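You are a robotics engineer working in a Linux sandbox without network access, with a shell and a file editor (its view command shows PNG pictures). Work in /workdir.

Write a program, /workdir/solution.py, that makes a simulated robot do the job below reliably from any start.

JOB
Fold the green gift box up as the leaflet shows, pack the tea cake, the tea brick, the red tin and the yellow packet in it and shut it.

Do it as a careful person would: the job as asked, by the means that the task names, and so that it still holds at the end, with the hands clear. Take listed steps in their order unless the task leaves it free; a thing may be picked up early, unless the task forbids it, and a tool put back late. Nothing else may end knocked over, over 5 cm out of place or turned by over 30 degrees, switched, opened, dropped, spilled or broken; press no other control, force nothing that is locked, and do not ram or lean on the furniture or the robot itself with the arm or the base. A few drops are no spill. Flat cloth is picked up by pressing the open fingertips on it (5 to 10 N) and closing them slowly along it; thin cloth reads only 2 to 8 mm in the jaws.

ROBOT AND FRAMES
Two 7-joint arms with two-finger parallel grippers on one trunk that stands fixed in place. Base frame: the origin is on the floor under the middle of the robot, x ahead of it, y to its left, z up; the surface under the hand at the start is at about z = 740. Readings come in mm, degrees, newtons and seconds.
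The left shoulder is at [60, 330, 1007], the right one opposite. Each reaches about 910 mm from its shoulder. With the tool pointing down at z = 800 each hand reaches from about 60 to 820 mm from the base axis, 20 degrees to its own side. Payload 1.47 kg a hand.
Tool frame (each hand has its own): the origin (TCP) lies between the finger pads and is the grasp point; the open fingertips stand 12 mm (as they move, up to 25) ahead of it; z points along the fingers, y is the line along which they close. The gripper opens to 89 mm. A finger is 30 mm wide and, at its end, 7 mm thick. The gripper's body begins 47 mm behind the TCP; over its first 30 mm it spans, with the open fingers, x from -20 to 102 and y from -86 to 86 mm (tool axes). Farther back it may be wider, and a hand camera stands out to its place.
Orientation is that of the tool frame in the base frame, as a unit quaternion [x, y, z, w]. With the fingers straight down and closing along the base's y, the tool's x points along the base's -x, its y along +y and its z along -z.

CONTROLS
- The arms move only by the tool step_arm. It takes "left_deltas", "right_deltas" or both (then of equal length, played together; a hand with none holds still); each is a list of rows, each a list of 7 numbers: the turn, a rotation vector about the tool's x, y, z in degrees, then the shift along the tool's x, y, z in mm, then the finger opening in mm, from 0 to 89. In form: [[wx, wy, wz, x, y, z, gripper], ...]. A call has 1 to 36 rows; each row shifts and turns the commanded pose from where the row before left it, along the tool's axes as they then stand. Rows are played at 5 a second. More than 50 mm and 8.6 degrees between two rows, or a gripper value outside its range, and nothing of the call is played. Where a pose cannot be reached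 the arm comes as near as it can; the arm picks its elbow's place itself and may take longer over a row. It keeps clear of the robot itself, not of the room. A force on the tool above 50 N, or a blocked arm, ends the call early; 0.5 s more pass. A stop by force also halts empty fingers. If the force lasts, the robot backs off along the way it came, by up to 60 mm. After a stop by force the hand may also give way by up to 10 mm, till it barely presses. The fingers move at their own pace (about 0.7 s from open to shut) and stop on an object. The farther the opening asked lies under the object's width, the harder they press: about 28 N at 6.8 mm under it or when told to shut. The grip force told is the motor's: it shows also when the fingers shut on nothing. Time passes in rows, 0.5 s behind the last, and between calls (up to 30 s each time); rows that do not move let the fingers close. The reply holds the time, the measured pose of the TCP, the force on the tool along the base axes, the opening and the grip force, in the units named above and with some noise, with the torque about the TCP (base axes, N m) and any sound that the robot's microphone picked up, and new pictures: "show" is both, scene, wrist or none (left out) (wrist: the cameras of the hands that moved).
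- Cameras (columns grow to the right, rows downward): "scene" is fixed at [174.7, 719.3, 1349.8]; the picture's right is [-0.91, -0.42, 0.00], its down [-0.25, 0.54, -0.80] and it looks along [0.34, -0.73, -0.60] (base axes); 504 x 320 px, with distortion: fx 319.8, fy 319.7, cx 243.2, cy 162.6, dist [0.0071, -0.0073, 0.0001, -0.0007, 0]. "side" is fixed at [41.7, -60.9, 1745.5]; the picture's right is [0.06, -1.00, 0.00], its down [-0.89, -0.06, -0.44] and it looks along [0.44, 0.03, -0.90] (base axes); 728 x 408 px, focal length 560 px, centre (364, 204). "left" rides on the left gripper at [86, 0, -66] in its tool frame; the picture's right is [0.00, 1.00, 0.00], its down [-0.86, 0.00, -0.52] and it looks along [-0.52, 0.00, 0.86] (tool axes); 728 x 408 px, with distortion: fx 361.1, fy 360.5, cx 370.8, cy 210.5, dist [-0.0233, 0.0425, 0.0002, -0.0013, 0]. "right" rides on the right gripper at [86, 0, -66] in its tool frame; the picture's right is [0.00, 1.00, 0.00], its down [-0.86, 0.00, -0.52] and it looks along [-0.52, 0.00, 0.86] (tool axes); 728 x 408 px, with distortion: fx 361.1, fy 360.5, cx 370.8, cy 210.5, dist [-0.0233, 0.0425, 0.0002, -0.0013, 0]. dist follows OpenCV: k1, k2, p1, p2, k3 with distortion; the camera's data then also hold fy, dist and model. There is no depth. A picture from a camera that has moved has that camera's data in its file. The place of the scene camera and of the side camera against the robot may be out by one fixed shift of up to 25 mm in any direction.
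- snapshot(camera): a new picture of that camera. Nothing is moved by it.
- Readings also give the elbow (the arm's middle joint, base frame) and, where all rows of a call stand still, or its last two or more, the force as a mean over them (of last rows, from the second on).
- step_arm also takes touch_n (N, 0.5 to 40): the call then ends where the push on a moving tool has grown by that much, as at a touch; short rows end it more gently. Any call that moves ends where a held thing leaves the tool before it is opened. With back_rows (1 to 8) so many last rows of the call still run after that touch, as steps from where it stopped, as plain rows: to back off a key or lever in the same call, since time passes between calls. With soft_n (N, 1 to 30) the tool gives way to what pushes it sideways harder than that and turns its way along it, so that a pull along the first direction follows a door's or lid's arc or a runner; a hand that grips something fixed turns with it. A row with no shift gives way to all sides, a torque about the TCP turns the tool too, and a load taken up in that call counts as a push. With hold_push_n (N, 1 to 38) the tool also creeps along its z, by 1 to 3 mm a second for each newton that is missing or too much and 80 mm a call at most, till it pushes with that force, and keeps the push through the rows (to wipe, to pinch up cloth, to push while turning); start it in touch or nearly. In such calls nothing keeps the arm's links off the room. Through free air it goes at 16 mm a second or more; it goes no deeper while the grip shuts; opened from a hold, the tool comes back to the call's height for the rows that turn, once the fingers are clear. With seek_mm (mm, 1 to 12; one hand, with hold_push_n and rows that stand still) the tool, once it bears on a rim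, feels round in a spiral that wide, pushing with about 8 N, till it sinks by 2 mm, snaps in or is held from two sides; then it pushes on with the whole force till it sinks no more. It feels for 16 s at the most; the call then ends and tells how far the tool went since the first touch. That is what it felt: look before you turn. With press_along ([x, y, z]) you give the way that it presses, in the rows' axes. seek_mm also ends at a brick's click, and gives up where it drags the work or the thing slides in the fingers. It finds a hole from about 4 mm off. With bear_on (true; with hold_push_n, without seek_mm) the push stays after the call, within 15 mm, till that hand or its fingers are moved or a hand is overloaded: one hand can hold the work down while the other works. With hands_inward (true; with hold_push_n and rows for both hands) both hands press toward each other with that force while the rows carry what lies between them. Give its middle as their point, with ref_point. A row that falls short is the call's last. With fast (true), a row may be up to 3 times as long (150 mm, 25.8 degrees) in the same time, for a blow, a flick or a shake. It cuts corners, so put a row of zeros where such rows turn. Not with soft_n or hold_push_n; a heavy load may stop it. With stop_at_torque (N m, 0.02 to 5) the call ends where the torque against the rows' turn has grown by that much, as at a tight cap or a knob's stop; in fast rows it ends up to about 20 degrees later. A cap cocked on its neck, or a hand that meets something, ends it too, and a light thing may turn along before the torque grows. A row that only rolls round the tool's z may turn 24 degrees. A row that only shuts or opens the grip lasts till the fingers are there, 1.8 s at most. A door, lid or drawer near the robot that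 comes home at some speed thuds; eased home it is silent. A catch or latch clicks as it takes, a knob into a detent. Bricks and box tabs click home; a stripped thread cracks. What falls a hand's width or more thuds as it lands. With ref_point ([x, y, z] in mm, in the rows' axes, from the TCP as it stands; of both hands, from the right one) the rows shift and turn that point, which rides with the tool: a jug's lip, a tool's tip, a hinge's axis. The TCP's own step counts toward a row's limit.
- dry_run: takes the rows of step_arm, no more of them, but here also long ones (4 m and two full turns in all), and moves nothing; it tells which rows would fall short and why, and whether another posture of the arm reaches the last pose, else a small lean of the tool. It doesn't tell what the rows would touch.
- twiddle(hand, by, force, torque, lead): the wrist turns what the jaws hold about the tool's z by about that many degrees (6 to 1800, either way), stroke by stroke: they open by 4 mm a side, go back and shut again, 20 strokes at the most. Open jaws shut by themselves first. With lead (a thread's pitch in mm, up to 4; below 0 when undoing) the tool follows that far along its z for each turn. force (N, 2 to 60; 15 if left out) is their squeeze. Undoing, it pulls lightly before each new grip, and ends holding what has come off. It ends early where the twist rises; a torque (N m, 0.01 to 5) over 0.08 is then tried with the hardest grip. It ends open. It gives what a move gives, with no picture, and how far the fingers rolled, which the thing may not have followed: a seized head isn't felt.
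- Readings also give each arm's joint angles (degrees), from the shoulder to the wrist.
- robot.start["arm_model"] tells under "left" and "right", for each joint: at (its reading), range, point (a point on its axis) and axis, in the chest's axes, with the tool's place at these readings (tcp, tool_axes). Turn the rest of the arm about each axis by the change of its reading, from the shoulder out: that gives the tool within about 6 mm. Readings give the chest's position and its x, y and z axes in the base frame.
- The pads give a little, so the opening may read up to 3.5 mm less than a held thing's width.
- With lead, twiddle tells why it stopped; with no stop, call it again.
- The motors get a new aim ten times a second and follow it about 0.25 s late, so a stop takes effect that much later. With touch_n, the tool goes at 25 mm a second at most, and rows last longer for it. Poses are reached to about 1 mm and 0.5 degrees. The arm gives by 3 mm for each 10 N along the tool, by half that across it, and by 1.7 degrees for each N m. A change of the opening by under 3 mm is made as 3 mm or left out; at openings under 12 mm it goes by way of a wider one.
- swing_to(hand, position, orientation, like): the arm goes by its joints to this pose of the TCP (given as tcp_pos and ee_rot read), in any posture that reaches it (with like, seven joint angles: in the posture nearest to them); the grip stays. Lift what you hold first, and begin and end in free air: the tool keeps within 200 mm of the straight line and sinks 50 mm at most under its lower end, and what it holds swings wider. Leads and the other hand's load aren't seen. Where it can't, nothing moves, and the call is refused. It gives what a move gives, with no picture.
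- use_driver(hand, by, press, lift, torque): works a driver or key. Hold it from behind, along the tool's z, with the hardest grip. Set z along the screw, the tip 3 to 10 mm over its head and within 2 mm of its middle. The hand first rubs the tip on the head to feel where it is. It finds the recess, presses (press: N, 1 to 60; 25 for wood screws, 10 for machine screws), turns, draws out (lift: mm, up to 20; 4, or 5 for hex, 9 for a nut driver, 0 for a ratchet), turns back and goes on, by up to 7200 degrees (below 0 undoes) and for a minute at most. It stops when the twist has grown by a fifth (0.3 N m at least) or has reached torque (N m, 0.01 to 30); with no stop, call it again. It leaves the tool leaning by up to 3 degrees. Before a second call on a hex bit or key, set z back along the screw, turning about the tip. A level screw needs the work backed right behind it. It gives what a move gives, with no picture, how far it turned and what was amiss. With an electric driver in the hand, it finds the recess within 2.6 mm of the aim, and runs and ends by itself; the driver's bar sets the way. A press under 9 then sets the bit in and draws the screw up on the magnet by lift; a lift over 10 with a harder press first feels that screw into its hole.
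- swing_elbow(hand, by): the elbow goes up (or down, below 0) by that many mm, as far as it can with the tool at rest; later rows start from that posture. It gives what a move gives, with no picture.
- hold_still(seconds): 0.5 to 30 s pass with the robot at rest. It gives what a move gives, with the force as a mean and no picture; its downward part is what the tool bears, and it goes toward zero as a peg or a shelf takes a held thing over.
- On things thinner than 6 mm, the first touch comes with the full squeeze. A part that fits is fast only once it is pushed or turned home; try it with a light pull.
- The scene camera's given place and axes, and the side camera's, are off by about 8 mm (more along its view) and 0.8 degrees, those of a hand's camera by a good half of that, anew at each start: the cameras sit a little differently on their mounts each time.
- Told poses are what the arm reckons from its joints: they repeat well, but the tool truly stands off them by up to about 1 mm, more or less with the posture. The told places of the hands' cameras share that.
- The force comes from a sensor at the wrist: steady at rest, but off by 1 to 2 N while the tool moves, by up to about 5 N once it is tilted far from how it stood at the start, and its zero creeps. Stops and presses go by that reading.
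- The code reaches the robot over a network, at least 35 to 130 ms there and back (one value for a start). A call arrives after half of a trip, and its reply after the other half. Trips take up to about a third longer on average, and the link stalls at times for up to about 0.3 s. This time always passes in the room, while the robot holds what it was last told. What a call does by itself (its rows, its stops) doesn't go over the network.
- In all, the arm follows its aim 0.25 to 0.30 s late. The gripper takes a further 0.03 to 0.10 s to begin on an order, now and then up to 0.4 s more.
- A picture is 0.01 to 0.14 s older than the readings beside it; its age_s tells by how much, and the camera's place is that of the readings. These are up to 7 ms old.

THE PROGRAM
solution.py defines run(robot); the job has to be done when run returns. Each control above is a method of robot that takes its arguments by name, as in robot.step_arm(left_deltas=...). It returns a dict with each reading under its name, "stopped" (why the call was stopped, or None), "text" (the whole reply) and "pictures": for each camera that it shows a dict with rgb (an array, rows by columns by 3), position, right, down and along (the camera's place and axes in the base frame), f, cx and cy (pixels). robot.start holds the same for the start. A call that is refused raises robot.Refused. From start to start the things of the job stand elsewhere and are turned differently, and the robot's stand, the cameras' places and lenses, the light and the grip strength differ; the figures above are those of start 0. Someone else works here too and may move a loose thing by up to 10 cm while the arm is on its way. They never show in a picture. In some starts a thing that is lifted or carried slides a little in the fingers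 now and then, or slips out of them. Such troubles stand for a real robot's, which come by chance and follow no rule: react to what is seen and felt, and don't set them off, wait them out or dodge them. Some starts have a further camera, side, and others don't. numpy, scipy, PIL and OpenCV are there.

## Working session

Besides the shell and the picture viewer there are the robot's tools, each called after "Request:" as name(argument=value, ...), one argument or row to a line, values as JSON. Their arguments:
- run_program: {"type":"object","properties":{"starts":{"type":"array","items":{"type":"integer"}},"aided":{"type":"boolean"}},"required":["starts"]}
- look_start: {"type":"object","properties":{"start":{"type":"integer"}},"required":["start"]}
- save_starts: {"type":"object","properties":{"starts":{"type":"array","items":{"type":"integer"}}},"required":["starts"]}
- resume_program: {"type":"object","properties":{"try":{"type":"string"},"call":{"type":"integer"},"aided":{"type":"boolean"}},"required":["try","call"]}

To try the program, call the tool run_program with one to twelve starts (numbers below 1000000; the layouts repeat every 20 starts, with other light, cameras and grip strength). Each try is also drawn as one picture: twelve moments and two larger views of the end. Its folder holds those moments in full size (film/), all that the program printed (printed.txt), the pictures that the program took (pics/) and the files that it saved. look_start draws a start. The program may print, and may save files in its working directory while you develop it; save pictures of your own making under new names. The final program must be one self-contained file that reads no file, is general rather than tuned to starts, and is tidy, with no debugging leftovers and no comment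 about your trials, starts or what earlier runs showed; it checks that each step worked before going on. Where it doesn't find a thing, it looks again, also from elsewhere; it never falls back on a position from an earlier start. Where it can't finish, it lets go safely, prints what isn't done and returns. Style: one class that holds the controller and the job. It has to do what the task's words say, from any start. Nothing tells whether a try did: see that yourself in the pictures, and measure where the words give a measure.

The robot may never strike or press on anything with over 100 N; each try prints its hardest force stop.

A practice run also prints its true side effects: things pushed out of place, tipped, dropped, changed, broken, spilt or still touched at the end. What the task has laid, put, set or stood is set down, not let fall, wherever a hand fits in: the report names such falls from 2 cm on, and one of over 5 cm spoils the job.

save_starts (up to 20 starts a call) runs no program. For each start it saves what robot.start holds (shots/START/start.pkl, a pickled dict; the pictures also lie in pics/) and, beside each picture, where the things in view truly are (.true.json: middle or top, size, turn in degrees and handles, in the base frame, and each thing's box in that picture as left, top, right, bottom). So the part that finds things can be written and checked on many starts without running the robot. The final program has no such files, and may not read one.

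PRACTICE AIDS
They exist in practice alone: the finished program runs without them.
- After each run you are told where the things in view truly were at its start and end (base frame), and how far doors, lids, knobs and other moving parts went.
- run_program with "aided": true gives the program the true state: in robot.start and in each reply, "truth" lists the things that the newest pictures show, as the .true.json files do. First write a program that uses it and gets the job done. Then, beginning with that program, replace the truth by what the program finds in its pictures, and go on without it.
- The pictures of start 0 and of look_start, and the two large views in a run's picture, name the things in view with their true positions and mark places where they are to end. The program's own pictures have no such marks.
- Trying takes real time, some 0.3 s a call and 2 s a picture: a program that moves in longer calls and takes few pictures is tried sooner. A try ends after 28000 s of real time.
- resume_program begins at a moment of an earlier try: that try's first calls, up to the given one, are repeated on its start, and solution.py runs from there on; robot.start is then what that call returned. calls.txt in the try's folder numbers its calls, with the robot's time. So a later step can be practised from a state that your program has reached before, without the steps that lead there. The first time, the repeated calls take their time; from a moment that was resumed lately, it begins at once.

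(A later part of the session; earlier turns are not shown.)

```bash
cd /workdir; cat src/50_shut.py src/60_job.py src/25_see.py
```

```text
    # ---- shutting

    @staticmethod
    def on_lid(back, lid, along, off=0.0):
        """A point so far along the lid and so far off its inner side, with the back wall and the lid at these angles from the table."""
        return (np.array([0, 81.6, 1.5]) + 47 * np.array([0, cosd(back), sind(back)])
                + along * np.array([0, cosd(lid), sind(lid)]) + off * np.array([0, -sind(lid), cosd(lid)]))

    @staticmethod
    def shoehorn(lean, offset=0.0):
        """Fingertips on the front wall's top, leaning outward, with their narrow sides just inside the wall."""
        axes = aim(sind(lean) * Y - cosd(lean) * Z, -Y)
        return Pose(np.array([0, -84.5, WALL]) + offset, axes, 36)

    def behind_lid(self, back, lid, radius, lean=30, clear=0.0):
        """Fingers, leaning back, whose narrow sides or tips touch the lid's outer face so far from its hinge."""
        axes, outward = aim(-sind(lean) * Y - cosd(lean) * Z, Y), sind(lid) * Y - cosd(lid) * Z
        if lid + lean < 90:
            return Pose(self.on_lid(back, lid, LID + 1.5, -1.5) + (LID - radius) * axes[:, 2] + (15 + clear) * axes[:, 0], axes, 36)
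        return Pose(self.on_lid(back, lid, radius, -1.5) + (15 * abs(outward @ axes[:, 0]) + clear) * outward, axes, 36)

    def wing_way(self, side):
        """Way points to take a wing by its faces and raise the lid and the back wall by it."""
        def pinch(angle, gap=0, out=0):
            along = sind(angle - 32) * Y - cosd(angle - 32) * Z
            return Pose(self.on_lid(angle, angle, 85, 18) + side * 83 * X - out * along, aim(along, -Y), gap)

        return [pinch(0, 30, 55), pinch(0, 30), *(pinch(angle) for angle in (0, 12, 24, 36, 48, 60, 45, 30)), pinch(30, 30), pinch(30, 30, 55)]

    def hold_front(self, ways):
        """One hand presses on the front wall's top while the other goes to one of some ways; gives that hand and its way."""
        (holder, worker), (_, way) = self.best_pair([([(None, [self.shoehorn(22, 70 * Z), self.shoehorn(22)])], [(way, way) for way in ways])])
        return self.take_places(holder, worker, self.shoehorn(22), 4 * Y - 20 * Z), way

    def lid_slope(self):
        return self.folds["back"] + self.folds["lid"]

    def lift_lid(self):
        """Bends the back wall up so far that the lid stays off the table."""
        names = ['back', 'lid', 'tuck'] #D
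        hand, way = self.hold_front([self.wing_way(side) for side in (1, -1)])
        self.move(hand, [way[1]] * 2 + [way[2]] * 4, step=25)
        self.rep('pinch', [hand, OTHER[hand]], names) #D
        self.move(hand, way[3:8], step=20, carrying=True)
        self.rep('lift', [hand, OTHER[hand]], names) #D
        self.state = self.robot.hold_still(seconds=4)
        self.move(hand, way[8:], step=25)
        self.let_go(OTHER[hand])
        self.expect({"back": 20})

    def spread_sides(self):
        """Pushes both sides out as far as they go, so that the lid's wings will pass between them."""
        hand, way = self.hold_front([[Pose(np.array([side * x, y, z]), aim(-Z, -X), 0) for side in (1, -1)
                                      for x, z in ((58, 95), (58, 36), (68, 36), (74, 36), (74, 36), (74, 36), (58, 36))] for y in (35, 15, 55)])
        self.move(hand, way[:7] + way[8:], step=12)
        self.rep('spread', [hand], ['right side', 'left side']) #D
        self.let_go(hand)
        self.let_go(OTHER[hand])

    def swinging_way(self):
        """Way points to get behind the lid and to swing it over till the tuck flap is near the front wall.

        The back wall has to stand before the wings come down. A lid that was bent before is therefore pushed next to its hinge.
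        """
        back, slope = self.folds["back"], self.lid_slope()
        if slope < 85:
            radius = np.interp(slope, [25, 59, 100], [125, 130, 105])
            steps = [(38, 42, 130), (50, 59, 130), (65, 80, 120), (80, 100, 108), (90, 115, 100), (90, 130, 100), (90, 143, 101)]
            steps = [step for step in steps if step[1] > slope + 5]
        else:
            radius, bend = 15, min(self.folds["lid"], 55)
            steps = [(max(back, 75), max(back, 75) + bend, 15), (92, 92 + bend, 15), (91, 151, 30)]
        outside = self.behind_lid(back, slope, radius, clear=24)
        return [outside._replace(tip=outside.tip + 70 * Z + 30 * Y), outside,
                *(self.behind_lid(*step) for step in [(back, slope, radius), *steps, (90, 155, 102)])]

    def shut(self):
        """Swings the lid over; the other hand holds the box by its front wall and guides the tuck flap in behind it."""
        names = ['back', 'lid', 'tuck'] #D
        if self.lid_slope() < 75:
            self.spread_sides()
            self.look(["back", "lid"])
        hand, way = self.hold_front([self.swinging_way()])
        other, press = OTHER[hand], self.pose(OTHER[hand]).tip - self.shoehorn(22).tip
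        self.move(hand, way[1:2], step=30)
        self.move(hand, way[2:-3], step=15)
        if not self.move(hand, way[-3:], step=5, touch_n=12):
            self.rep('caught', [hand], names + ['right wing', 'left wing', 'right side', 'left side']) #D
            raise Failure("the lid's wings catch on the sides")
        self.rep('push', [hand], names) #D
        tucking = ((157, 12), (160, 4), (164, 0), (168, 0), (172, 6))
        self.move_both({hand: [self.behind_lid(90, lid, 103) for lid, _ in tucking],
                        other: [self.shoehorn(lean, press) for _, lean in tucking]}, step=2, swing=2)
        self.rep('tuck', [hand, other], names) #D
        if self.force(hand)[2] > 10:
            raise Failure("the tuck flap catches on the front wall")
        self.move(other, [self.shoehorn(14, press), self.shoehorn(17, 3 * Z), self.shoehorn(22, 20 * Z - 20 * Y)._replace(gap=40)], step=10)
        self.move(hand, [self.behind_lid(90, lid, 103) for lid in (176, 180, 185)], step=3)
        self.rep('press', [hand], names) #D
        self.state = self.robot.hold_still(seconds=10)
        self.shift(hand, 40 * Z, step=5)
        self.rep('free', [hand], names + ['right wing', 'left wing', 'right side', 'left side']) #D
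        self.expect({"back": 90, "lid": 90, "tuck": 88, "right wing": 88, "left wing": 88})

    # ---- the job

    def folded(self, *creases):
        return all(self.folds[name] >= LEAST_FOLD[name] for name in creases)

    def steps(self):
        """The steps of the job, in the leaflet's order."""
        def fold(goal, action, done, doubtful):
            def with_room():
                self.insist(Step("make room", self.make_room, self.has_room, []))
                action()

            return Step(goal, with_room, done, doubtful)

        def flap(flap):
            return fold(f"raise the {flap.name}", partial(self.raise_flap, flap), partial(self.folded, flap.name),
                        [[name] for name, (parent, _) in PANELS.items() if flap.name in (name, parent)])

        def ears(end, where):
            names = [f"{side} {where} ear" for side in ("right", "left")]
            return fold(f"turn the {where} ears in", partial(self.fold_ears, end), partial(self.folded, *names),
                        [[name] for name in ("right side", "left side", *names)])

        front = fold("lock the front wall", self.fold_front, lambda: self.locked and self.folded("front"),
                     [["front", "top", "inner"], ["right side"], ["left side"]])
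        packing = [Step(f"pack the {tea.name}", partial(self.pack, tea), partial(self.packed, tea), []) for tea in TEAS]
        # What later work may have disturbed comes up once more before the lid hides it.
        return [*map(flap, SIDES), ears(1, "back"), ears(-1, "front"), front, *map(flap, (*WINGS, TUCK)), ears(1, "back"), *packing, *packing,
                Step("lift the lid", self.lift_lid, lambda: self.lid_slope() > 11, [["back", "lid"]]),
                Step("shut the lid", self.shut, lambda: self.lid_slope() > 177.5 and self.folded("back"), [["back", "lid"]])]

    def insist(self, step):
        """Does a step and looks at what came of it, till the pictures show that it is done."""
        failed = []
        for _ in range(6):
            if step.done():
                return
            self.followed, self.failed = [], failed
            log("==", step.goal, "t=%.0f" % self.state["time_s"], "cpu=%.0f" % time.process_time()) #D
            try:
                step.action()
                self.alarms = 0
            except (Failure, self.robot.Refused) as trouble:
                print(f"Trouble while trying to {step.goal}: {trouble}.")
                self.back_off()
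            failed, self.failed = failed + self.followed, []
            self.look(*step.doubtful)
        if not step.done():
            raise Failure(f"could not {step.goal}")

    def back_off(self):
        """Takes both hands off the work, the one that holds it down last."""
        for hand in sorted(HANDS, key=lambda hand: hand == self.holder):
            if self.pose(hand, aimed=False).tip[2] < 150:
                with suppress(Failure):
                    self.let_go(hand, 4 if hand == self.holder else 16)

    def work(self):
        steps = self.steps()
        try:
            self.survey()
            while steps:
                self.insist(steps[0])
                del steps[0]
            print("The box is folded, packed and shut.")
        except (Failure, self.robot.Refused) as trouble:
            print(f"Giving up: {trouble}. Not done: {'; '.join(dict.fromkeys(step.goal for step in steps))}.")
            self.back_off()
        for hand in HANDS:
            with suppress(Failure):
                self.park(hand)

    # ---- looking

    def view(self, hand, target, roll=0.0, sideways=25.0, distance=350.0, alone=True):
        """Brings a hand's camera over a spot on the table (base frame); the hand is rolled and leans to its own side."""
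        side, ways = 1 if hand == "left" else -1, []
        for handicap, forward in zip(range(0, 10, 2), (-8, 0, 10, 20, 30)):
            axes = turn(Z, -self.yaw) @ turn(X, -side * sideways) @ turn(Y, -forward) @ aim(-Z, turn(Z, side * roll) @ -X)
            ways.append((handicap, [Pose(self.to_box([*target, self.table]) + axes @ [0.23 * distance, 0, -distance], axes, 89)]))
        self.travel(self.best_plan(ways, [hand], [False])[0], alone)

    def overview(self, x, y):
        """Pictures from high over the table, so far ahead and so far to either side."""
        for hand, side in zip(HANDS, (1, -1)):
            self.view(hand, (x, side * y), 0, 0, 400, hand == HANDS[0])
        return [self.sight(hand) for hand in HANDS]

    def box_middle(self):
        return self.to_base((self.corners.min(axis=0) + self.corners.max(axis=0)) / 2)[:2]

    def box_sights(self, roll=0.0):
        for hand in HANDS:
            self.view(hand, self.box_middle(), roll, alone=hand == HANDS[0])
        return [self.sight(hand) for hand in HANDS]

    def note_leaflet(self, sights):
        seen = self.search(sights, whiteness, leaflet_pattern, 290, [CARD], range(-40, 41, 2), (750, 0), (400, 600), 4)
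        if seen.score > (0.7 if self.leaflet else 0.4):
            self.leaflet = seen

    def note_teas(self, sights):
        """Follows the teas outside the box that someone has moved."""
        for tea in TEAS:
            if tea.name in self.teas and not self.set_down.get(tea.name):
                seen = self.spotted(tea, sights, self.teas[tea.name].spot, (140, 140))
                if seen and np.linalg.norm(seen.spot - self.teas[tea.name].spot) > 25:
                    self.teas[tea.name] = seen

    def survey(self):
        """Finds the blank and what stands around it; if that fails, it looks again from elsewhere."""
        for x, y in OVERVIEWS * 2:
            try:
                return self.take_stock(self.overview(x, y))
            except (Failure, self.robot.Refused) as trouble:
                print(f"Trouble while looking around: {trouble}.")
                self.back_off()
        raise Failure("the flat gift box was not found")

    def take_stock(self, sights):
        """Finds the blank, the leaflet, the table's edge and height and the teas, and learns how the cameras sit."""
        blank = self.search(sights, greenness, blank_pattern, 380, [CARD], range(0, 360, 5), grain=5)
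        if blank.score < 0.5:
            raise Failure("the blank is not in sight")
        self.expect({"x": blank.spot[0], "y": blank.spot[1], "yaw": blank.heading})
        for hand, roll in product(HANDS, (-70, 70)):
            self.view(hand, self.box_middle(), roll, 10)
            sights.append(self.sight(hand))
        self.note_leaflet(sights)
        self.feel_table()
        self.calibrate(sights)
        self.note_leaflet(sights)
        self.table_edge = self.search(sights, woodness, edge_pattern, 510, [0], [0], (300, 0), (250, 500), 4).spot[0]
        self.teas = {tea.name: seen for tea in TEAS for seen in [self.spotted(tea, sights)] if seen}
        log("survey", self.table, self.table_edge, self.leaflet, self.mounts) #D
        self.look()

    def feel_table(self):
        """Learns the table's height from a touch on the box's floor, and more exactly from a steady press there."""
        plan, (_, down) = self.best_plan([(lean / 3, [self.pressing(CARD * Z, turn(Z, -self.yaw) @ -X, lean, lift) for lift in (30, 0)])
                                          for lean in (0, 12, 24)])
        hand = self.travel(plan)
        if self.move(hand, [down._replace(tip=down.tip - 25 * Z)], step=3, touch_n=4):
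            raise Failure("the table was not felt")
        log("touch", self.table + self.pose(hand, aimed=False).tip[2] - down.tip[2], self.force(hand), self.width(hand), self.state["stopped"]) #D
        self.press(hand, self.pose(hand, aimed=False), -10 * Z)
        self.table += self.pose(hand, aimed=False).tip[2] - down.tip[2] + PAD_GIVE
        self.let_go(hand)

    def calibrate(self, sights):
        """Learns each camera's mount from its pictures of the flat blank, which all have to agree."""
        turned = self.to_base([0, 136, 0])
        for start in (self.belief(), {**self.belief(), "x": turned[0], "y": turned[1], "yaw": self.yaw + 180}):
            misfits = []
            for hand in HANDS:
                own = [sight for sight in sights if sight.hand == hand]
                start = self.fitted(own, {**start, **dict.fromkeys(MOUNT_DOUBT, 0)}, {**PLACE_DOUBT, **MOUNT_DOUBT}, (8, 4, 2, 1))
                self.mounts[hand] = np.array([start[i] for i in MOUNT_DOUBT])
                misfits.append(self.misfit(own, start))
            log("calibrate %.4f %.4f" % tuple(misfits)) #D
            if max(misfits) < 0.01:
                return self.believe(start)
        raise Failure("the pictures of the blank don't agree")

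    def any_angles(self, creases):
        """The angles that creases may have; an ear that wasn't turned in is flat or bent a little the other way."""
        if creases[0].endswith("ear"):
            return {creases[0]: np.r_[-45:1:5, 40:121:5] if creases[0] in self.turned else range(-45, 1, 5)}
        return dict.fromkeys(creases, range(0, 121, 5 * len(creases)))

    def measure(self, sights, values, doubtful):
        """Fits the box to the pictures; each group of doubtful creases may be bent by any amount."""
        values = self.fitted(sights, values, PLACE_DOUBT, (8, 4))
        for _ in range(2):
            for group in doubtful:
                values = self.likeliest(sights, values, self.any_angles(group), 2 if len(group) == 1 else 4)
            values = self.fitted(sights, values, {**PLACE_DOUBT, **{name: 10 for group in doubtful for name in group}}, (4, 2))
        return self.fitted(sights, values, {**PLACE_DOUBT, **{name: 3 for name in self.folds if values[name] and name not in self.locked}}, (1,))

    def recognised(self, sights, doubtful):
        """The values that fit the pictures best; the search widens till the box looks as in them."""
        before, found = self.belief(), []
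        shapes = [self.any_angles(group) for group in doubtful]
        around = {name: before[name] + np.arange(-3, 4) * step for name, step in (("x", 35), ("y", 35), ("yaw", 12))}
        loose = [[name] for name in self.folds if name not in self.locked]
        for stage, (grids, unsure) in enumerate((([], []), (shapes, []), ([around], []), ([*shapes, around], loose))):
            values = before
            for grid in grids:
                values = self.likeliest(sights, values, grid, 8)
            values = self.measure(sights, values, doubtful + unsure)
            found.append((self.misfit(sights, values) + 0.002 * stage, values))
            if min(misfit for misfit, _ in found) < 0.015:
                break
        log("searches", *["%.3f" % misfit for misfit, _ in found]) if len(found) > 1 else 0 #D
        return min(found, key=lambda entry: entry[0])[1]

    def look(self, *doubtful):
        """Measures where the box stands, how far its creases are bent and where the teas in sight are."""
        for roll in (0, 50, -40):
            with suppress(Failure):
                sights = self.box_sights(roll)
                values = self.recognised(sights, [group for group in doubtful if group[0] not in self.locked])
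                self.compare_truth("look", sights, values) #D
                if self.misfit(sights, values) < 0.05:
                    self.believe(values)
                    self.note_leaflet(sights)
                    self.note_teas(sights)
                    self.sights = sights
                    self.dump() #D
                    return
        raise Failure("the box can't be made out")

    def confirm(self, hand):
        """Makes sure, from where a hand hovers, that the box still stands about where it was seen.

        One close picture can mislead, so each alarm, which leads to a proper look, widens what passes for the same step.
        """
        sights = [self.sight(hand)]
        values = self.fitted(sights, self.belief(), {"x": 3, "y": 3, "yaw": 1}, (8, 4, 2))
        self.compare_truth("hover", sights, values) #D
        near = np.array([*self.pose(hand).tip[:2], 0])
        shift, misfit = np.linalg.norm(self.placed(near, values) - self.to_base(near)), self.misfit(sights, values)
        log('  shift %.1f' % shift) if shift > 4 else 0 #D
        if max(shift / 9, misfit / 0.08) > 1 + self.alarms:
            self.alarms += 1
            raise Failure("the box seems to have moved")

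    def on_card(self, spot):
        x, y, _ = self.to_box([*spot, 0])
        return abs(x) < 80 and -80 < y < 280

    def spotted(self, tea, sights, middle=(540, 0), extent=(360, 700), grain=2.0):
        """Where the pictures show a tea, on the table or on the card; None if they don't.

        Shade weakens a sign, so less of it will do just where the tea is expected.
        """
        near = max(middle[0] - extent[0], self.table_edge - 10)
        middle, extent = ((near + middle[0] + extent[0]) / 2, middle[1]), ((middle[0] + extent[0] - near) / 2, extent[1])
        for colour, pattern, heights, period, least, needs_card in tea.signs:
            seen = self.search(sights, colour, pattern, 48, heights, np.arange(0, period, 4 * grain), middle, extent, grain)
            if tea.name in self.teas and np.linalg.norm(seen.spot - self.teas[tea.name].spot) < 8:
                least *= 0.6
            if seen.score > least and seen.spot[0] > self.table_edge + 12 and (not needs_card or self.on_card(seen.spot)):
                self.compare_tea(tea, seen, least) #D
                return seen
        return None

    def find_tea(self, tea):
        """Looks all over the table for a tea."""
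        for overview in (None, *OVERVIEWS):
            seen = self.spotted(tea, self.overview(*overview) if overview else self.box_sights())
            if seen:
                return seen
        raise Failure(f"the {tea.name} was not found")
```

```bash
cd /workdir; cat src/20_arm.py
```

```text
class GiftBoxJob:
    """The controller of both arms and the job."""

    def __init__(self, robot):
        self.robot = robot
        self.state = robot.start
        self.table = 740.0
        self.origin, self.yaw = np.zeros(2), 0.0
        self.folds = {name: 0.0 for name in PANELS if name != "floor"}
        self.locked, self.turned, self.clicks, self.alarms, self.slides = {}, set(), 0, 0, 0
        self.leaflet, self.table_edge = None, 0.0
        self.teas, self.set_down, self.sights = {}, {}, []
        self.tints, self.mounts = {}, {hand: np.zeros(6) for hand in HANDS}
        self.chain = {hand: self.read_chain(hand) for hand in HANDS}
        self.gap = {hand: float(np.clip(self.state[hand + "_gripper_width"], 0, 89)) for hand in HANDS}
        self.aimed = {hand: self.measured(hand) for hand in HANDS}
        self.flipped = {hand: False for hand in HANDS}
        self.zero = {hand: np.zeros(3) for hand in HANDS}
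        self.corners = np.zeros((1, 3))
        self.followed, self.failed, self.barred, self.holder = [], [], [], None

    # ---- readings and frames

    def measured(self, hand):
        return (np.array(self.state[hand + "_tcp_pos"], float),
                Rotation.from_quat(self.state[hand + "_ee_rot"]).as_matrix())

    def joints(self, hand):
        return np.array(self.state[hand + "_joint angles"], float)

    def width(self, hand):
        return self.state[hand + "_gripper_width"]

    def force(self, hand):
        """The force on the tool along the box's axes."""
        return turn(Z, -self.yaw) @ (np.array(self.state[hand + "_ft_force"]) - self.zero[hand])

    def to_base(self, points):
        return np.asarray(points, float) @ turn(Z, self.yaw).T + [*self.origin, self.table]

    def to_box(self, points):
        return (np.asarray(points, float) - [*self.origin, self.table]) @ turn(Z, self.yaw)

    def tcp_of(self, pose, flipped):
        axes = turn(Z, self.yaw) @ pose.axes * ([-1, -1, 1] if flipped else 1)
        return self.to_base(pose.tip) - axes[:, 2] * tip_lead(pose.gap), axes, pose.gap

    def pose(self, hand, aimed=True):
        """The commanded or the measured pose of a hand in the box frame."""
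        tcp, axes = self.aimed[hand] if aimed else self.measured(hand)
        tip = self.to_box(tcp + axes[:, 2] * tip_lead(self.gap[hand]))
        return Pose(tip, turn(Z, -self.yaw) @ axes * ([-1, -1, 1] if self.flipped[hand] else 1), self.gap[hand])

    # ---- arm model

    def read_chain(self, hand):
        model = self.state["arm_model"][hand]
        chest, place = np.array(self.state["chest axes"]).T, np.array(self.state["chest position"])
        axes = np.array([unit(chest @ axis) for axis in model["axis"]])
        return {"at": np.array(model["at"]), "range": np.array(model["range"]), "axes": axes,
                "cross": np.array([np.cross(np.eye(3), axis) for axis in axes]),
                "points": np.array(model["point"]) @ chest.T + place,
                "tcp": chest @ model["tcp"] + place, "tool": chest @ np.array(model["tool_axes"]).T}

    def forward(self, hand, joints):
        """For rows of joint angles: the TCP, the tool's axes and each joint's point and axis."""
        chain, count = self.chain[hand], len(joints)
        turned, shift = np.tile(np.eye(3), (count, 1, 1)), np.zeros((count, 3))
        angles = np.radians(joints - chain["at"])[:, :, None, None]
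        steps = np.eye(3) + np.sin(angles) * chain["cross"] + (1 - np.cos(angles)) * (chain["cross"] @ chain["cross"])
        points, axes = np.empty((count, 7, 3)), np.empty((count, 7, 3))
        for i in range(7):
            points[:, i], axes[:, i] = turned @ chain["points"][i] + shift, turned @ chain["axes"][i]
            turned = turned @ steps[:, i]
            shift = points[:, i] - turned @ chain["points"][i]
        return turned @ chain["tcp"] + shift, turned @ chain["tool"], points, axes

    def solve(self, hand, joints, tcp, axes, rounds=3):
        """Moves rows of joint angles the shortest way to a pose, as the robot does; also gives what is left over."""
        for _ in range(rounds):
            at, tool, points, hinges = self.forward(hand, joints)
            error = np.hstack([(tcp - at) / 300, Rotation.from_matrix(axes @ tool.transpose(0, 2, 1)).as_rotvec()])
            jacobian = np.concatenate([np.cross(hinges, at[:, None] - points) / 300, hinges], axis=2)
            step = jacobian @ np.linalg.solve(jacobian.transpose(0, 2, 1) @ jacobian + 1e-4 * np.eye(6), error[..., None])
            step = np.degrees(step[..., 0])
            joints = joints + step / np.maximum(1, np.abs(step).max(axis=1, keepdims=True) / 20)
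        return joints, 300 * np.abs(error).max(axis=1)

    def follow(self, hand, joints, track):
        """The joint angles along a track (steps, candidates, 7) and each candidate's room to its limits in degrees."""
        trail, room = [joints], np.full(len(joints), 90.0)
        low, high = self.chain[hand]["range"].T
        for tcp, axes, _ in track:
            joints, miss = self.solve(hand, joints, tcp, axes)
            room = np.min([room, (joints - low).min(axis=1), (high - joints).min(axis=1), joints[:, 3] - 25,
                           45 - np.abs(joints - trail[-1]).max(axis=1), np.where(miss < 3, 90, -miss)], axis=0)
            trail.append(joints)
        return np.array(trail[1:]), room

    def give(self, hand, force, joints=None):
        """How far beyond a thing the hand has to aim to push it with this force (box frame)."""
        tcp, _, points, hinges = self.forward(hand, (self.joints(hand) if joints is None else joints)[None])
        levers = np.cross(hinges[0, :4], tcp[0] - points[0, :4]) @ turn(Z, self.yaw)
        return (0.21 * np.eye(3) + 1.08e-6 * levers.T @ levers) @ force

    def spheres(self, hand, joints, gap):
        """Balls that cover the hand and the arm, for rows of joint angles: their middles and radii."""
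        tcp, tool, points, _ = self.forward(hand, joints)
        balls = np.array(HAND_BALLS + [ball for side in (-1, 1) for ball in (
            (0, side * (gap / 2 + 3), 5, 17), (0, side * (gap / 2 + 8), -22, 18), (0, side * (40 + gap / 3), -46 - gap / 5, 17))])
        on_hand = tcp[:, None] + balls[:, :3] @ tool.transpose(0, 2, 1)
        share = np.linspace(0, 1, 7)[:, None]
        forearm = points[:, None, 5] + share * (points[:, None, 3] - points[:, None, 5])
        upper = points[:, None, 3] + share[1:6] * (points[:, None, 1] - points[:, None, 3])
        return np.concatenate([on_hand, forearm, upper], axis=1), np.r_[balls[:, 3], 56, 60, [66] * 10]

    def clearance(self, hand, joints, gap, working=None):
        """For rows of joint angles: the least distance to the leaflet and the trunk, and of the hand's body to the table, the box and the teas.

        From the row on at which the hand is working, panels that stand high don't count, for it moves them.
        """
        middles, radii = self.spheres(hand, joints, gap)
        body, bulk = middles[:, radii > 20], radii[radii > 20] - 10
        things = np.vstack([self.to_base(self.corners), *([*seen.spot, self.table + 28] for seen in self.teas.values())])
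        from_things = np.linalg.norm(body[:, :8, None] - things, axis=3) - bulk[:8, None]
        from_things[working or len(joints):, :, things[:, 2] > self.table + WALL + 12] = np.inf
        return min((self.from_leaflet(middles) - radii).min(), (np.linalg.norm(middles[..., :2], axis=2) - radii).min() - TRUNK_RADIUS,
                   (body[..., 2] - self.table - bulk).min(), from_things.min())

    def apart(self, hand, joints, gap, other_joints=None, other_gap=None):
        """The least distance between the arms over rows of joint angles; the other arm stays put if none are given."""
        other = OTHER[hand]
        if other_joints is None:
            other_joints, other_gap = self.joints(other)[None], self.gap[other]
        (ours, radii), (theirs, their_radii) = self.spheres(hand, joints, gap), self.spheres(other, other_joints, other_gap)
        return (np.linalg.norm(ours[:, :, None] - theirs[:, None], axis=3) - radii[:, None] - their_radii).min()

    def from_leaflet(self, points):
        """Distance of points (base frame) from the leaflet and its stand."""
        if self.leaflet is None:
            return np.full(points.shape[:-1], 1e3)
        local = (points - [*self.leaflet.spot, self.table]) @ turn(Z, self.leaflet.heading)
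        outside = np.stack([local[..., 2] * sind(LEAFLET_LEAN) - local[..., 0] * cosd(LEAFLET_LEAN),
                            np.abs(local[..., 1]) - LEAFLET_WIDTH / 2, local[..., 2] - LEAFLET_HEIGHT], axis=-1)
        return np.linalg.norm(np.maximum(outside, 0), axis=-1) + np.minimum(outside.max(axis=-1), 0)

    # ---- motion

    @staticmethod
    def row_count(start, goal, step, swing):
        angle = np.degrees(Rotation.from_matrix(start[1].T @ goal[1]).magnitude())
        return int(max(np.linalg.norm(goal[0] - start[0]) / step, angle / swing)) + 1

    @staticmethod
    def between(start, goal, count):
        spin = Rotation.from_matrix(start[1].T @ goal[1]).as_rotvec()
        return [(start[0] + share * (goal[0] - start[0]), start[1] @ Rotation.from_rotvec(share * spin).as_matrix(), goal[2])
                for share in np.arange(1, count + 1) / count]

    def track(self, start, goals, step=45.0, swing=8.0):
        """Cuts straight moves between TCP poses into rows of at most so many mm and degrees."""
        return [row for a, b in zip([start, *goals], goals) for row in self.between(a, b, self.row_count(a, b, step, swing))]

    def present(self, hand):
        return (*self.aimed[hand], self.gap[hand])

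    def play(self, tracks, carrying=False, **options):
        """Plays equally long tracks of TCP poses for one hand or both; tells whether they ran to their end."""
        first, slips = 0, 0
        while first < max(map(len, tracks.values())):
            deltas = {}
            for hand, track in tracks.items():
                rows = deltas[hand + "_deltas"] = []
                for goal in track[first:first + 36]:
                    last = self.aimed[hand]
                    spin = Rotation.from_matrix(last[1].T @ goal[1]).as_rotvec(degrees=True)
                    shift = last[1].T @ (goal[0] - last[0])
                    spin, shift = spin / max(1, np.linalg.norm(spin) / 8.5), shift / max(1, np.linalg.norm(shift) / 49)
                    self.aimed[hand] = last[0] + last[1] @ shift, last[1] @ Rotation.from_rotvec(spin, degrees=True).as_matrix()
                    self.gap[hand] = float(np.clip(goal[2], 0, 89))
                    rows.append([*map(float, spin), *map(float, shift), self.gap[hand]])
            self.state = self.robot.step_arm(**deltas, **options)
            self.clicks += sum(line.count("click") for line in self.state["text"].splitlines() if line.startswith("heard"))
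            stop = self.state["stopped"] or ""
            if not stop and "out of reach" not in self.state["text"]:
                first += 36
                continue
            if "left the tool" in stop: log("  lost", stop[:60], *[f"{h[0]} F{self.force(h)} lag{self.aimed[h][0] - self.measured(h)[0]}" for h in HANDS]) #D
            pushes = {hand: [self.present(hand)] * 2 for hand in HANDS
                      if hand not in tracks and np.linalg.norm(self.aimed[hand][0] - self.measured(hand)[0]) > 3}
            self.aimed.update({hand: self.measured(hand) for hand in (HANDS if stop else tracks)})
            if "touch_n" not in options and "left the tool" not in stop: log("CUT", [l[-110:] for l in self.state["text"].split("\n") if "out of reach" in l], self.state["stopped"]) #D
            if ("limit" in stop or "blocked" in stop) and not carrying:
                raise Failure("a hand met too much resistance")
            # Card that a finger merely lets go of counts as a lost thing too, which is no reason to stop.
            row = re.search(r"row (\d+)", stop)
            if carrying or "left the tool" not in stop or slips > 5:
                return False
            # A stop ends the other hand's push, too.
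            if pushes:
                self.play(pushes, carrying=True)
            first, slips = first + (max(int(row[1]) - 1, 0) if row else len(rows) - 1), slips + 1
        return True

    def move_both(self, ways, step=45.0, swing=8.0, **options):
        """Moves hands together through their way points in the box frame; tells whether they got to the last."""
        goals = {hand: [self.present(hand)] + [self.tcp_of(pose, self.flipped[hand]) for pose in way] for hand, way in ways.items()}
        counts = np.max([[self.row_count(a, b, step, swing) for a, b in zip(poses, poses[1:])] for poses in goals.values()], axis=0)
        return self.play({hand: [row for a, b, count in zip(poses, poses[1:], counts) for row in self.between(a, b, count)]
                          for hand, poses in goals.items()}, **options)

    def move(self, hand, way, **options):
        return self.move_both({hand: way}, **options)

    def shift(self, hand, by, gap=None, **options):
        now = self.pose(hand)
        return self.move(hand, [Pose(now.tip + by, now.axes, now.gap if gap is None else gap)], **options)

    def rest(self, hand, rows=2):
        self.move(hand, [self.pose(hand)] * rows)

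    # ---- getting from place to place

    def headroom(self):
        """The height at which the TCP passes over everything but the leaflet."""
        return self.table + max(150, self.corners[:, 2].max() + 60)

    def raised(self, pose):
        return (np.array([*pose[0][:2], max(pose[0][2], self.headroom())]), *pose[1:])

    def postures(self, hand, tcp, axes):
        """Joint angles that reach a pose, with the elbow from upright to well out."""
        reach = tcp - self.chain[hand]["points"][0]
        bearing = np.degrees(np.arctan2(reach[1], reach[0])) * (1 if hand == "right" else -1)
        seeds = np.array([[bearing + out, lift, -out, 120, wrist, 60, 0]
                          for out, lift, wrist in ((0, 5, 0), (65, -20, -20), (75, -50, -50))], float)
        _, tool, _, hinges = self.forward(hand, seeds)
        seeds[:, 6] = np.degrees(np.arctan2((np.cross(tool[:, :, 0], axes[:, 0]) * hinges[:, 6]).sum(axis=1), tool[:, :, 0] @ axes[:, 0]))
        joints, miss = self.solve(hand, seeds, tcp, axes, 20)
        joints[:, 6] = wrap(joints[:, 6])
        return joints[miss < 3]

    def plans(self, hand, way, flips=(False, True)):
        """The postures in which an arm can work through way points, best first; those that just failed count less."""
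        found, gap = [], max(pose.gap for pose in way)
        for flipped in flips:
            goals = [self.tcp_of(pose, flipped) for pose in way]
            goals.insert(0, self.raised(goals[0]))
            seeds = self.postures(hand, *goals[0][:2])
            if len(seeds):
                trails, room = self.follow(hand, seeds, self.track(goals[0], goals))
                marks = np.cumsum([self.row_count(a, b, 45, 8) for a, b in zip([goals[0], *goals], goals)]) - 1
                for i, joints in enumerate(seeds):
                    merit = min(room[i], self.clearance(hand, trails[:, i], gap, marks[:3][-1] + 1), 25) - np.abs(joints - self.joints(hand)).max() / 80
                    failures, bars = (sum(plan.hand == hand and np.abs(plan.trail[1, :6] - trails[marks[1], i, :6]).max() < 6 for plan in plans)
                                      for plans in (self.failed, self.barred))
                    merit = max(merit - 4 * min(failures, 2) - 25 * bars, min(merit, 0))
                    found.append(Plan(merit, hand, flipped, way[0], gap, trails[marks, i]))
        return sorted(found, key=lambda plan: -plan.merit)

    def best_plan(self, ways, hands=HANDS, flips=(False, True)):
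        """The best plan for any of these hands and ways, and its way; each way comes with a handicap, the least first."""
        found = []
        for handicap, way in ways:
            if any(entry[0] > 24 - handicap for entry in found):
                break
            found += [(plan.merit - handicap, plan, way) for hand in hands for plan in self.plans(hand, way, flips)[:1]]
        _, plan, way = max(found, key=lambda entry: entry[0], default=(0, None, None))
        if plan is None or plan.merit < -6:
            raise Failure("no arm reaches the place for the next step")
        log("plan", plan.hand, "%.0f" % plan.merit, plan.flipped, round(plan.merit - _)) if _ < 18 else 0 #D
        return plan, way

    def best_pair(self, choices, push=0 * Z):
        """The best plans for both hands to work together, and their ways.

        A choice holds ways for one hand, which then has to push so, and ways for the other, each under a label.
        Earlier ones are preferred.
        """
        found = []
        for (rank, (first_ways, second_ways)), hand in product(enumerate(choices), HANDS):
            if any(entry[0] > 22 - 3 * rank for entry in found):
                break
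            firsts, seconds = ([(plan, index, label) for index, (label, way) in enumerate(ways) for plan in self.plans(arm, way)[:4]
                                if plan.merit > -10] for arm, ways in ((hand, first_ways), (OTHER[hand], second_ways)))
            for (first, i, first_label), (second, j, second_label) in product(firsts, seconds):
                trail = first.trail if len(first.trail) == len(second.trail) else first.trail[-1:]
                apart = self.apart(hand, trail, first.gap, second.trail, second.gap)
                merit = min(first.merit, second.merit, apart - 5) + (first.merit + second.merit + min(apart, 80)) / 20
                strain = max(np.linalg.norm(self.give(hand, push, first.trail[-1])) - MOST_GIVE + 3, 0)
                if merit - strain > -10:
                    found.append((merit - strain - i - j - 3 * rank, (first, second), (first_label, second_label)))
                    INFO[found[-1][0]] = (first.hand, round(first.merit), round(second.merit), round(apart), rank, i, j) #D
        log("pair %.0f" % (m := max([e[0] for e in found], default=-99)), INFO.get(m)) #D
        if not found:
            raise Failure("the arms don't reach the places for the next step together")
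        return max(found, key=lambda entry: entry[0])[1:]

    @staticmethod
    def resting(roll, outward=0):
        """Joint angles that hold a hand high up at its own side."""
        return np.array([-10 - outward, -20, 0, 130, 0, 70, roll], float)

    def room_along(self, hand, stops, gap):
        """The least distance to anything while an arm swings through these postures."""
        trail = np.vstack([np.linspace(a, b, 14) for a, b in zip([self.joints(hand), *stops], stops)])[2:-1]
        middles, radii = self.spheres(hand, trail, gap)
        above = (middles[:, :, 2] - radii).min() - (self.headroom() - 85)
        return min(self.clearance(hand, trail, gap), self.apart(hand, trail, gap) - 10, above)

    def rise(self, hand):
        if self.aimed[hand][0][2] < self.headroom() - 5:
            self.play({hand: self.track(self.present(hand), [self.raised(self.present(hand))])})

    def routes(self, hand, goal):
        """Postures to swing through on the way to one, the route with most room first."""
        before, after = self.resting(self.joints(hand)[6]), self.resting(goal[6])
        higher = [self.solve(hand, joints[None], at[0] + 110 * Z, axes[0], 8)[0][0] for joints in (self.joints(hand), goal)
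                  for at, axes, _, _ in [self.forward(hand, joints[None])]]
        routes = [[], higher[1:], higher, [before], [after], [before, after], [after, higher[1]], [higher[0], before, after, higher[1]]]
        return sorted(routes, key=lambda stops: 2 * len(stops) - min(self.room_along(hand, stops + [goal], self.gap[hand]), 25))

    def travel(self, plan, alone=True):
        """Goes over the top to where a plan begins; a hand that works alone sends the other out of its way."""
        hand, goal = plan.hand, plan.trail[0]
        self.followed.append(plan)
        self.rise(hand)
        direct = np.vstack([np.linspace(self.joints(hand), goal, 10)[3:], plan.trail])
        if alone and self.apart(hand, direct, max(plan.gap, self.gap[hand])) < 30:
            self.park(OTHER[hand], plan)
        above = self.raised(self.tcp_of(plan.start, plan.flipped))
        for attempt in range(4):
            if all(self.swing(hand, stop) for stop in self.routes(hand, goal)[attempt]) and self.swing(hand, goal, above):
                break
        else:
            self.barred.append(plan)
            raise Failure(f"the {hand} arm finds no way to its place")
        self.flipped[hand] = plan.flipped
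        if not self.move(hand, [plan.start] * 4):
            raise Failure(f"the {hand} hand was stopped on its way")
        log("arrived", hand, self.measured(hand)[0] - self.aimed[hand][0]) if np.linalg.norm(self.measured(hand)[0] - self.aimed[hand][0]) > 2.5 else 0 #D
        log("posture", hand, self.joints(hand) - plan.trail[1]) if np.abs(self.joints(hand) - plan.trail[1]).max() > 15 else 0 #D
        self.zero[hand], self.aimed[hand] = np.array(self.state[hand + "_ft_force"]), self.measured(hand)
        return hand

    def swing(self, hand, joints, target=None):
        """Takes an arm by its joints to a posture, or to the nearest one with the TCP at a target; tells whether it got there."""
        tcp, axes = target[:2] if target else (part[0] for part in self.forward(hand, joints[None])[:2])
        if np.abs(joints - self.joints(hand)).max() < 3:
            return True
        try:
            self.state = self.robot.swing_to(hand=hand, position=tcp.tolist(), like=joints.tolist(),
                                             orientation=Rotation.from_matrix(axes).as_quat().tolist())
        except self.robot.Refused:
            log("swing refused", hand, str(sys.exc_info()[1])[:150], self.joints(hand), joints) #D
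            return False
        self.aimed[hand] = self.measured(hand)
        if self.state["stopped"] or np.linalg.norm(self.aimed[hand][0] - tcp) > 15: log("swing stopped", hand, self.state["stopped"], self.joints(hand), joints) #D
        if self.state["stopped"]:
            self.aimed[OTHER[hand]] = self.measured(OTHER[hand])
            raise Failure(f"the {hand} arm was stopped on its way")
        return np.linalg.norm(self.aimed[hand][0] - tcp) < 15

    def park(self, hand, plan=None):
        """Takes a hand out of the way to its own side, farther out if the other hand's plan needs it."""
        self.rise(hand)
        for outward in (0, 20, 40):
            joints = self.resting(self.joints(hand)[6], outward)
            if plan is None or self.apart(hand, joints[None], self.gap[hand], plan.trail, plan.gap) > 40:
                break
        self.swing(hand, joints)
```

```bash
cd /workdir; cat w/lg.sh; echo; grep -n "==\|Trouble\|Giving\|slide\|pair" runs/079_start147/printed.txt | head -60; sed -n 1,3p runs/079_start147/printed.txt | cut -c1-300
```

```text
#!/bin/sh
# usage: lg.sh run from to
sed -n "/$2/,/$3/p" /workdir/runs/$1*/printed.txt | grep -v "^  hover mis 0.00" | sed -E 's/ box ([-0-9]+ [-0-9]+) 74[0-9] / @\1 /; s/ front=90\/[0-9]+ top=87\/[0-9]+ inner=93\/[0-9]+//; s/ rs=90\/[0-9]+ ls=90\/[0-9]+ rfe=90\/[0-9]+ lfe=90\/[0-9]+//; s/  +/ /g; s/; the commanded pose is now the measured one//' | cut -c1-190

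11:== raise the right side t=96 cpu=41
12:pair 13 ('right', 22, 24, 27, 2, 1, 0)
34:== raise the left side t=208 cpu=57
35:pair 16 ('right', 22, 22, 46, 3, 1, 0)
49:== raise the left side t=316 cpu=72
50:pair 14 ('right', 22, 22, 27, 3, 0, 2)
59:== raise the left side t=413 cpu=87
60:pair 12 ('right', 18, 18, 46, 3, 1, 0)
68:== raise the left side t=504 cpu=102
69:pair 9 ('right', 18, 18, 27, 3, 0, 2)
79:== raise the left side t=607 cpu=116
80:pair 8 ('right', 14, 14, 46, 3, 1, 0)
89:== raise the left side t=697 cpu=130
90:pair 8 ('right', 14, 14, 46, 3, 1, 0)
98:Giving up: could not raise the left side. Not done: raise the left side; turn the back ears in; turn the front ears in; lock the front wall; raise the right wing; raise the left wing; raise the tuck; pack the tea cake; pack the tea brick; pack the red tin; pack the yellow packet; lift the lid; shut the lid.
wall 17:46:23
touch 740.400041199588 [ 0.4 -0.1  0.7] 60.1 stopped in row 13 (right hand): the force on the tool changed by as much as was asked; the commanded pose now lies on the row's line, as far along as the tool got
  press r [-0.1  0.3  2.8] F[ 1.2  1.3 11. ] g61.1
```

```bash
cd /workdir; cat w/r1.py; echo ------; cat w/g3.py; echo ------; cat w/g2.py; echo -----; cat w/pry.py
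```

```text
import sys; sys.path.insert(0,'/workdir')
import solution as S, fake, time, pickle, numpy as np
from data import things
L=pickle.load(open('leaflets.pkl','rb'))
EDGE=dict(zip(range(20),[225,368,265,260,362,372,225,257,305,345,310,358,300,225,275,346,286,225,298,262]))
out=[]
def log(*a,**k):
    if a[0].startswith('pair'): out.append(a[0][5:]+('(%d,%d,%d;%d%d%d)'%a[1][1:] if a[1] else ''))
    elif a[0]=='plan': out.append('p'+a[2]) if int(a[2])<18 else 0
    elif a[0]=='slide': out.append(str(a[1]).replace(' ',''))
J=S.GiftBoxJob
S.log=log; J.rep=lambda *a:0; S.print=lambda *a,**k:0; J.confirm=lambda *a:0; J.look=lambda *a:0; J.feel_edge=J.feel_crease=lambda s,h,f,g=0:f; J.sight=lambda *a:0
import itertools; cnt=itertools.count()
def frc(s,h):
    s._n=getattr(s,"_n",0)+1; return 16*getattr(s,"_out",S.Z*0)+(s._n%3)*2*S.Z
J.force=frc
def press(s,hand,down,force):
    s.move(hand,[down._replace(tip=down.tip+8*S.Z)],step=25); s.move(hand,[down._replace(tip=down.tip+l) for l in (3*S.Z,s.give(hand,force))],step=4)
J.press=press
def widthed(f,val):
    def g(s,*a):
        w=J.width; J.width=lambda *a:val
        try: return f(s,*a)
        finally: J.width=w
    return g
J.clamp=widthed(J.clamp,8); J.roll_front=widthed(J.roll_front,3)
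pry=J.pry
def p2(s,hand,flap,lift):
    s._out=flap.out
    try: return pry(s,hand,flap,lift)
    finally: s._out=S.Z*0
J.pry=p2
J.spotted=lambda s,tea,*a: s.known[tea.name]
carry=J.carry
def c2(s,tea,*a):
    s.known=dict(s.teas); w=J.width; J.width=lambda *a: tea.width-1
    if a[-1][0] is None: out.append(tea.name[-4:]+'>%.0f'%np.linalg.norm(s.to_base(a[0])[:2]-s.teas[tea.name].spot))
    try: carry(s,tea,*a)
    finally: J.width=w
J.carry=c2
def job(i):
    r=fake.Fake(S,i); b=J(r); T=things(f'/workdir/shots/{i}'); t=T['green gift box']; b.expect({'x':t['centre'][0],'y':t['centre'][1],'yaw':t['yaw']}); b.leaflet=S.Match(1,*L[i]); b.table_edge=EDGE[i]
    b.teas={tea.name:S.Match(1,np.array(T[tea.name]['centre'][:2]),T[tea.name]['yaw']) for tea in S.TEAS}
    return r,b
def check(name,r,b):
    steps=[('room',b.make_room),('sides',lambda:[b.raise_flap(f) for f in S.SIDES]),('be',lambda:b.fold_ears(1)),('fe',lambda:b.fold_ears(-1)),('front',b.fold_front),
      ('wings',lambda:[b.raise_flap(f) for f in S.WINGS]),('tuck',lambda:b.raise_flap(S.TUCK)),
      ('pack',lambda:[b.pack(tea) for tea in S.TEAS]),('lift',b.lift_lid),('shut',b.shut)]
    line=[]; t0=time.time()
    for n,f in steps:
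        out.clear(); r.issues.clear()
        b.box_sights()
        try: f()
        except S.Failure as e: out.append('FAIL')
        o=[x for x in out if not (x[:2].isdigit() and int(x[:2])>=15)]
        if o or r.issues: line.append(n+' '+' '.join(o)+('!%d'%len(r.issues) if r.issues else ''))
    print(name,' | '.join(line),'%.0fs/%.0f'%(time.time()-t0,r.t),flush=True)
if __name__=='__main__':
    for i in map(int,sys.argv[1:]): check(i,*job(i))
------
from g2 import *
import itertools
class Stop(Exception): pass
def rank(b,flap):
    out=[]; solution.log=lambda *x,**k:out.append(x)
    def tp(*a): raise Stop
    b.take_places=tp
    try: b.raise_flap(flap)
    except (Stop,Failure): pass
    o=out[0]
    return '%s%d/%2s'%(o[1][0][0],o[1][4],o[0].split()[1]) if o[1] else ' none'
if __name__=='__main__':
    b=state('/workdir/runs/077_start128',607); b.teas={}; b.leaflet=None
    for yaw in eval(sys.argv[1]):
        print('yaw',yaw)
        for x in (400,450,500):
            row=[]
            for y in (-10,40,90):
                b.expect({'x':x,'y':y,'yaw':yaw,'right wing':0,'left wing':0})
                r=rank(b,WINGS[0]); b.expect({'right wing':85}); row.append(r+' '+rank(b,WINGS[1]))
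            print('  x',x,' | '.join(row),flush=True)
------
import os; os.environ['OMP_NUM_THREADS']='1'
from ld import *
from solution import *
import solution
solution.log=lambda *a,**k:0
def state(d,t):
    f=max([f for f in glob.glob(d+'/state_*.pkl') if float(f[-10:-4])<=t+1.5],key=lambda f:float(f[-10:-4]))
    s=pickle.load(open(f,'rb')); b=GiftBoxJob(R(int(d.split('start')[1])))
    for k in ('table','table_edge','mounts','tints','set_down','locked','turned'):
        if k in s: setattr(b,k,s[k])
    b.teas={k:Match(*v) for k,v in s['teas'].items()}; b.believe(s['belief']); b.leaflet=Match(*s['leaflet']); return b
def cases():
    for d in sorted(glob.glob('/workdir/runs/076*')+glob.glob('/workdir/runs/073_start8[0178]')+glob.glob('/workdir/runs/073_start9[3478]')):
        seen=set()
        for sec in open(d+'/printed.txt').read().split('== ')[1:]:
            m=re.match(r"raise the (.*wing) t=(\d+).*\npair \S+ \('(\w+)', -?\d+, -?\d+, -?\d+, (\d)",sec)
            if m and m[1] not in seen and m[4]!='0': seen.add(m[1]); yield d,m[1],float(m[2])
def merit(b,flap,back,a,o,phi,leans=(15,30,0),gap=60):
    middle,along=np.array([*flap.crease[:2],CARD]),np.cross(flap.out,Z); res=[]
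    for way in (along,-along):
        sh=flap._replace(crease=flap.crease-o*way); ways=[(lean,b.outline(sh,sum(b.strokes(sh,lean),[]))) for lean in (16,5,27)]
        spot,away=middle-back*flap.out+a*way,-cosd(phi)*flap.out+sind(phi)*way
        out=[]; solution.log=lambda *x,**k:out.append(x)
        try: b.best_pair([([(0,[b.pressing(spot,away,l,h,gap) for h in (70,0)]) for l in leans],ways)],9*flap.out-38*Z)
        except Failure: pass
        res.append((int(out[0][0].split()[1]),out[0][1]))
    return max(res,key=lambda r:r[0])
if __name__=='__main__':
    C=list(cases())[int(sys.argv[1])::2]
    for d,n,t in C:
        b=state(d,t); flap=[f for f in WINGS if f.name==n][0]
        print(d[-3:],n[0],'%.0f %.0f %.0f'%(*b.origin,b.yaw),*['%3d'%merit(b,flap,*p)[0] for p in eval(sys.argv[2])],flush=True)
-----
import sys,glob,re,numpy as np,collections
st=collections.defaultdict(lambda:[0,0])
for run in sys.argv[1:]:
  for f in sorted(glob.glob('/workdir/runs/%s_*/printed.txt'%run)):
    L=open(f).read().split('\n'); goal=None; rows=[]
    for i,l in enumerate(L):
        if l.startswith('=='): goal=l[3:].split(' t=')[0]; cur=None
        elif l.startswith('pair') and goal and goal.startswith('raise'):
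            m=re.findall(r"-?\d+",l); cur=dict(goal=goal[10:],hand=l.split("'")[1][0],m=list(map(int,m)),res='',yaw=None,press=None); rows.append(cur)
        elif l.startswith('  press') and goal.startswith('raise') and cur:
            cur['press']=re.search(r'F\[(.*?)\]',l)[1]; cur['yaw']=l.split(' box ')[-1] if ' box ' in l else ''
        elif 'laden' in l and goal.startswith('raise') and cur:
            a,b=[np.array(x.split(),float) for x in re.findall(r'\[(.*?)\]',l)]
            cur['res']+='+' if np.linalg.norm(a-b)>1.2 else '-'
    for r in rows:
        k=(r['goal'].split()[-1],r['m'][4]); st[k][0]+=r['res'].count('+'); st[k][1]+=len(r['res'])
        if '-' in r['res'] or r['m'][4]>=3: print(f.split('/')[3],r['goal'],r['hand'],r['m'],r['res'],r['press'],r['yaw'])
for k in sorted(st): print(k,st[k])
```

```bash
cd /workdir; sed -n 4,60p runs/079_start147/printed.txt | sed -E 's/  +/ /g' | cut -c1-220; grep -h "second" runs/079_*/printed.txt | grep -E " (rs|ls)=" | sed -E 's/  +/ /g' | cut -c1-120 | head -40
```

```text
calibrate 0.0018 0.0015
 tea cake 0.80 [484. 462.] 
 tea brick 0.30 [ 688. -166.] 88
 red tin 0.71 [596. 414.] 
 yellow packet 0.65 [ 328. -132.] 24
survey 740.300535588217 250 Match(score=0.8504666090011597, spot=array([742, 96]), heading=-4.0) {'left': array([-1.8, -0. , -4.8, 0.1, -0.2, -0.1]), 'right': array([ 0.7, 7.5, -1.2, -0.3, -0.5, -0.1])}
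 look mis 0.002 vs truth 1.1 -0.4 -0.1 vs last 1.1 -0.4 -0.1
== raise the right side t=96 cpu=41
pair 13 ('right', 22, 24, 27, 2, 1, 0)
 hover mis 0.002 vs truth -0.3 1.9 -0.5 vs last -0.3 1.9 -0.5
 press r [-17. 14.6 7.9] F[-1.4 5.5 33.3] g64.5
 hover mis 0.001 vs truth 2.9 3.6 -0.1 vs last 2.9 3.6 -0.1
 shift 4.8
 edge l [104.4 -11.4 3. ] F[3.2 1.2 3.9] g56.7
 edge l [103.1 -11.4 2.5] F[9.9 1. 7. ] g58.4
 preload l [102.9 -11.4 2.4] F[12. 1.5 1.5] g58.8
 preload l [102.7 -11.5 2.2] F[13.8 0.4 2.4] g59.2
 preload l [102.4 -12. 2. ] F[14. 0.9 1.2] g59.2
 first l [ 77.7 -11.6 41.5] F[-0.4 0.1 0.3] g59.6
 laden [-0.2 0.1 0.3] [0.1 0.5 0.1]
 edge l [100.5 -10.7 3.2] F[2.5 0.2 3.9] g56.5
 edge l [100.1 -10.7 3. ] F[6.4 1.1 6.4] g57.5
 preload l [ 99.1 -10.8 2.5] F[10.9 1.4 1.5] g58.4
 preload l [ 98.9 -10.6 2.1] F[14.7 1.5 2.3] g59.2
 preload l [ 98.5 -10.8 1.9] F[15.8 1.9 3. ] g59.6
 first l [ 79.3 -11.5 39.7] F[11. -0.7 5.1] g61.9
 laden [11. -0.6 5. ] [-0.4 0.3 0.3]
 foot 9.1 2.1 l [ 67.4 -10.4 7. ] F[ 9.1 -0.6 -0.2] g26.0
 second l [ 36.7 -10.4 26. ] F[ 8.9 -1.6 12.9] g17.6
 look mis 0.003 vs truth 8.1 -0.3 -0.7 vs last 8.1 -0.3 -0.7 rs=89 rfe=-24 rbe=-24
== raise the left side t=208 cpu=57
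pair 16 ('right', 22, 22, 46, 3, 1, 0)
 hover mis 0.004 vs truth -1.0 0.2 -0.9 vs last -1.0 0.2 -0.9
 press r [ 4.2 43.7 7.8] F[ 8.2 -1.7 37.6] g85.7
 hover mis 0.006 vs truth -0.9 0.0 0.2 vs last -0.9 0.0 0.2
 edge l [-104.8 -24. 3.1] F[-7. 0.2 2.6] g57.5
 preload l [-103.3 -24.1 2.5] F[-14.3 0.4 4. ] g59.2
 preload l [-103.3 -24.1 2.6] F[-13.8 0.1 4.3] g59.2
 preload l [-102.9 -24.4 2.4] F[-16.2 -0.2 3.3] g59.6
 first l [-86.8 -25.4 37.6] F[-13.7 -1.3 5.7] g63.2
 laden [-13.6 -1.3 5.6] [-0. 0.1 -0.2]
 foot 7.8 0.6 l [-74.6 -23.8 8.1] F[-7.8 -0.1 -0.2] g25.2
 foot 12.1 0.4 l [-73.9 -24.1 8.2] F[-12.1 -0.4 -0.4] g26.5
 second l [-47.6 -23.2 27.9] F[-7.8 0.7 14.9] g18.1
 look mis 0.003 vs truth -1.2 -0.1 1.1 vs last -1.2 -0.1 1.1 rs=89 ls=84 rfe=-25 rbe=-24
== raise the left side t=316 cpu=72
pair 14 ('right', 22, 22, 27, 3, 0, 2)
 hover mis 0.007 vs truth 0.3 3.9 -0.5 vs last 0.3 3.9 -0.5
 shift 4.1
 press r [ 4.4 44.1 4.1] F[ 8.2 -0.2 37.6] g85.3
 hover mis 0.008 vs truth -2.0 -2.1 0.2 vs last -2.0 -2.1 0.2
 foot 4.5 0.3 l [-76.4 -24. 5.4] F[-4.5 -0. -1.4] g24.8
 foot 8.6 -0.7 l [-75.1 -24.3 5.8] F[-8.6 -0.2 -1.3] g25.6
 second l [-51.7 -24. 26.7] F[-12.8 0.1 15.5] g18.1
 look mis 0.003 vs truth 0.4 -0.1 0.5 vs last 0.4 -0.1 0.5 rs=89 ls=85 rfe=-24 lfe=-5 rbe=-24 lbe=-6
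== raise the left side t=413 cpu=87
pair 12 ('right', 18, 18, 46, 3, 1, 0)
```

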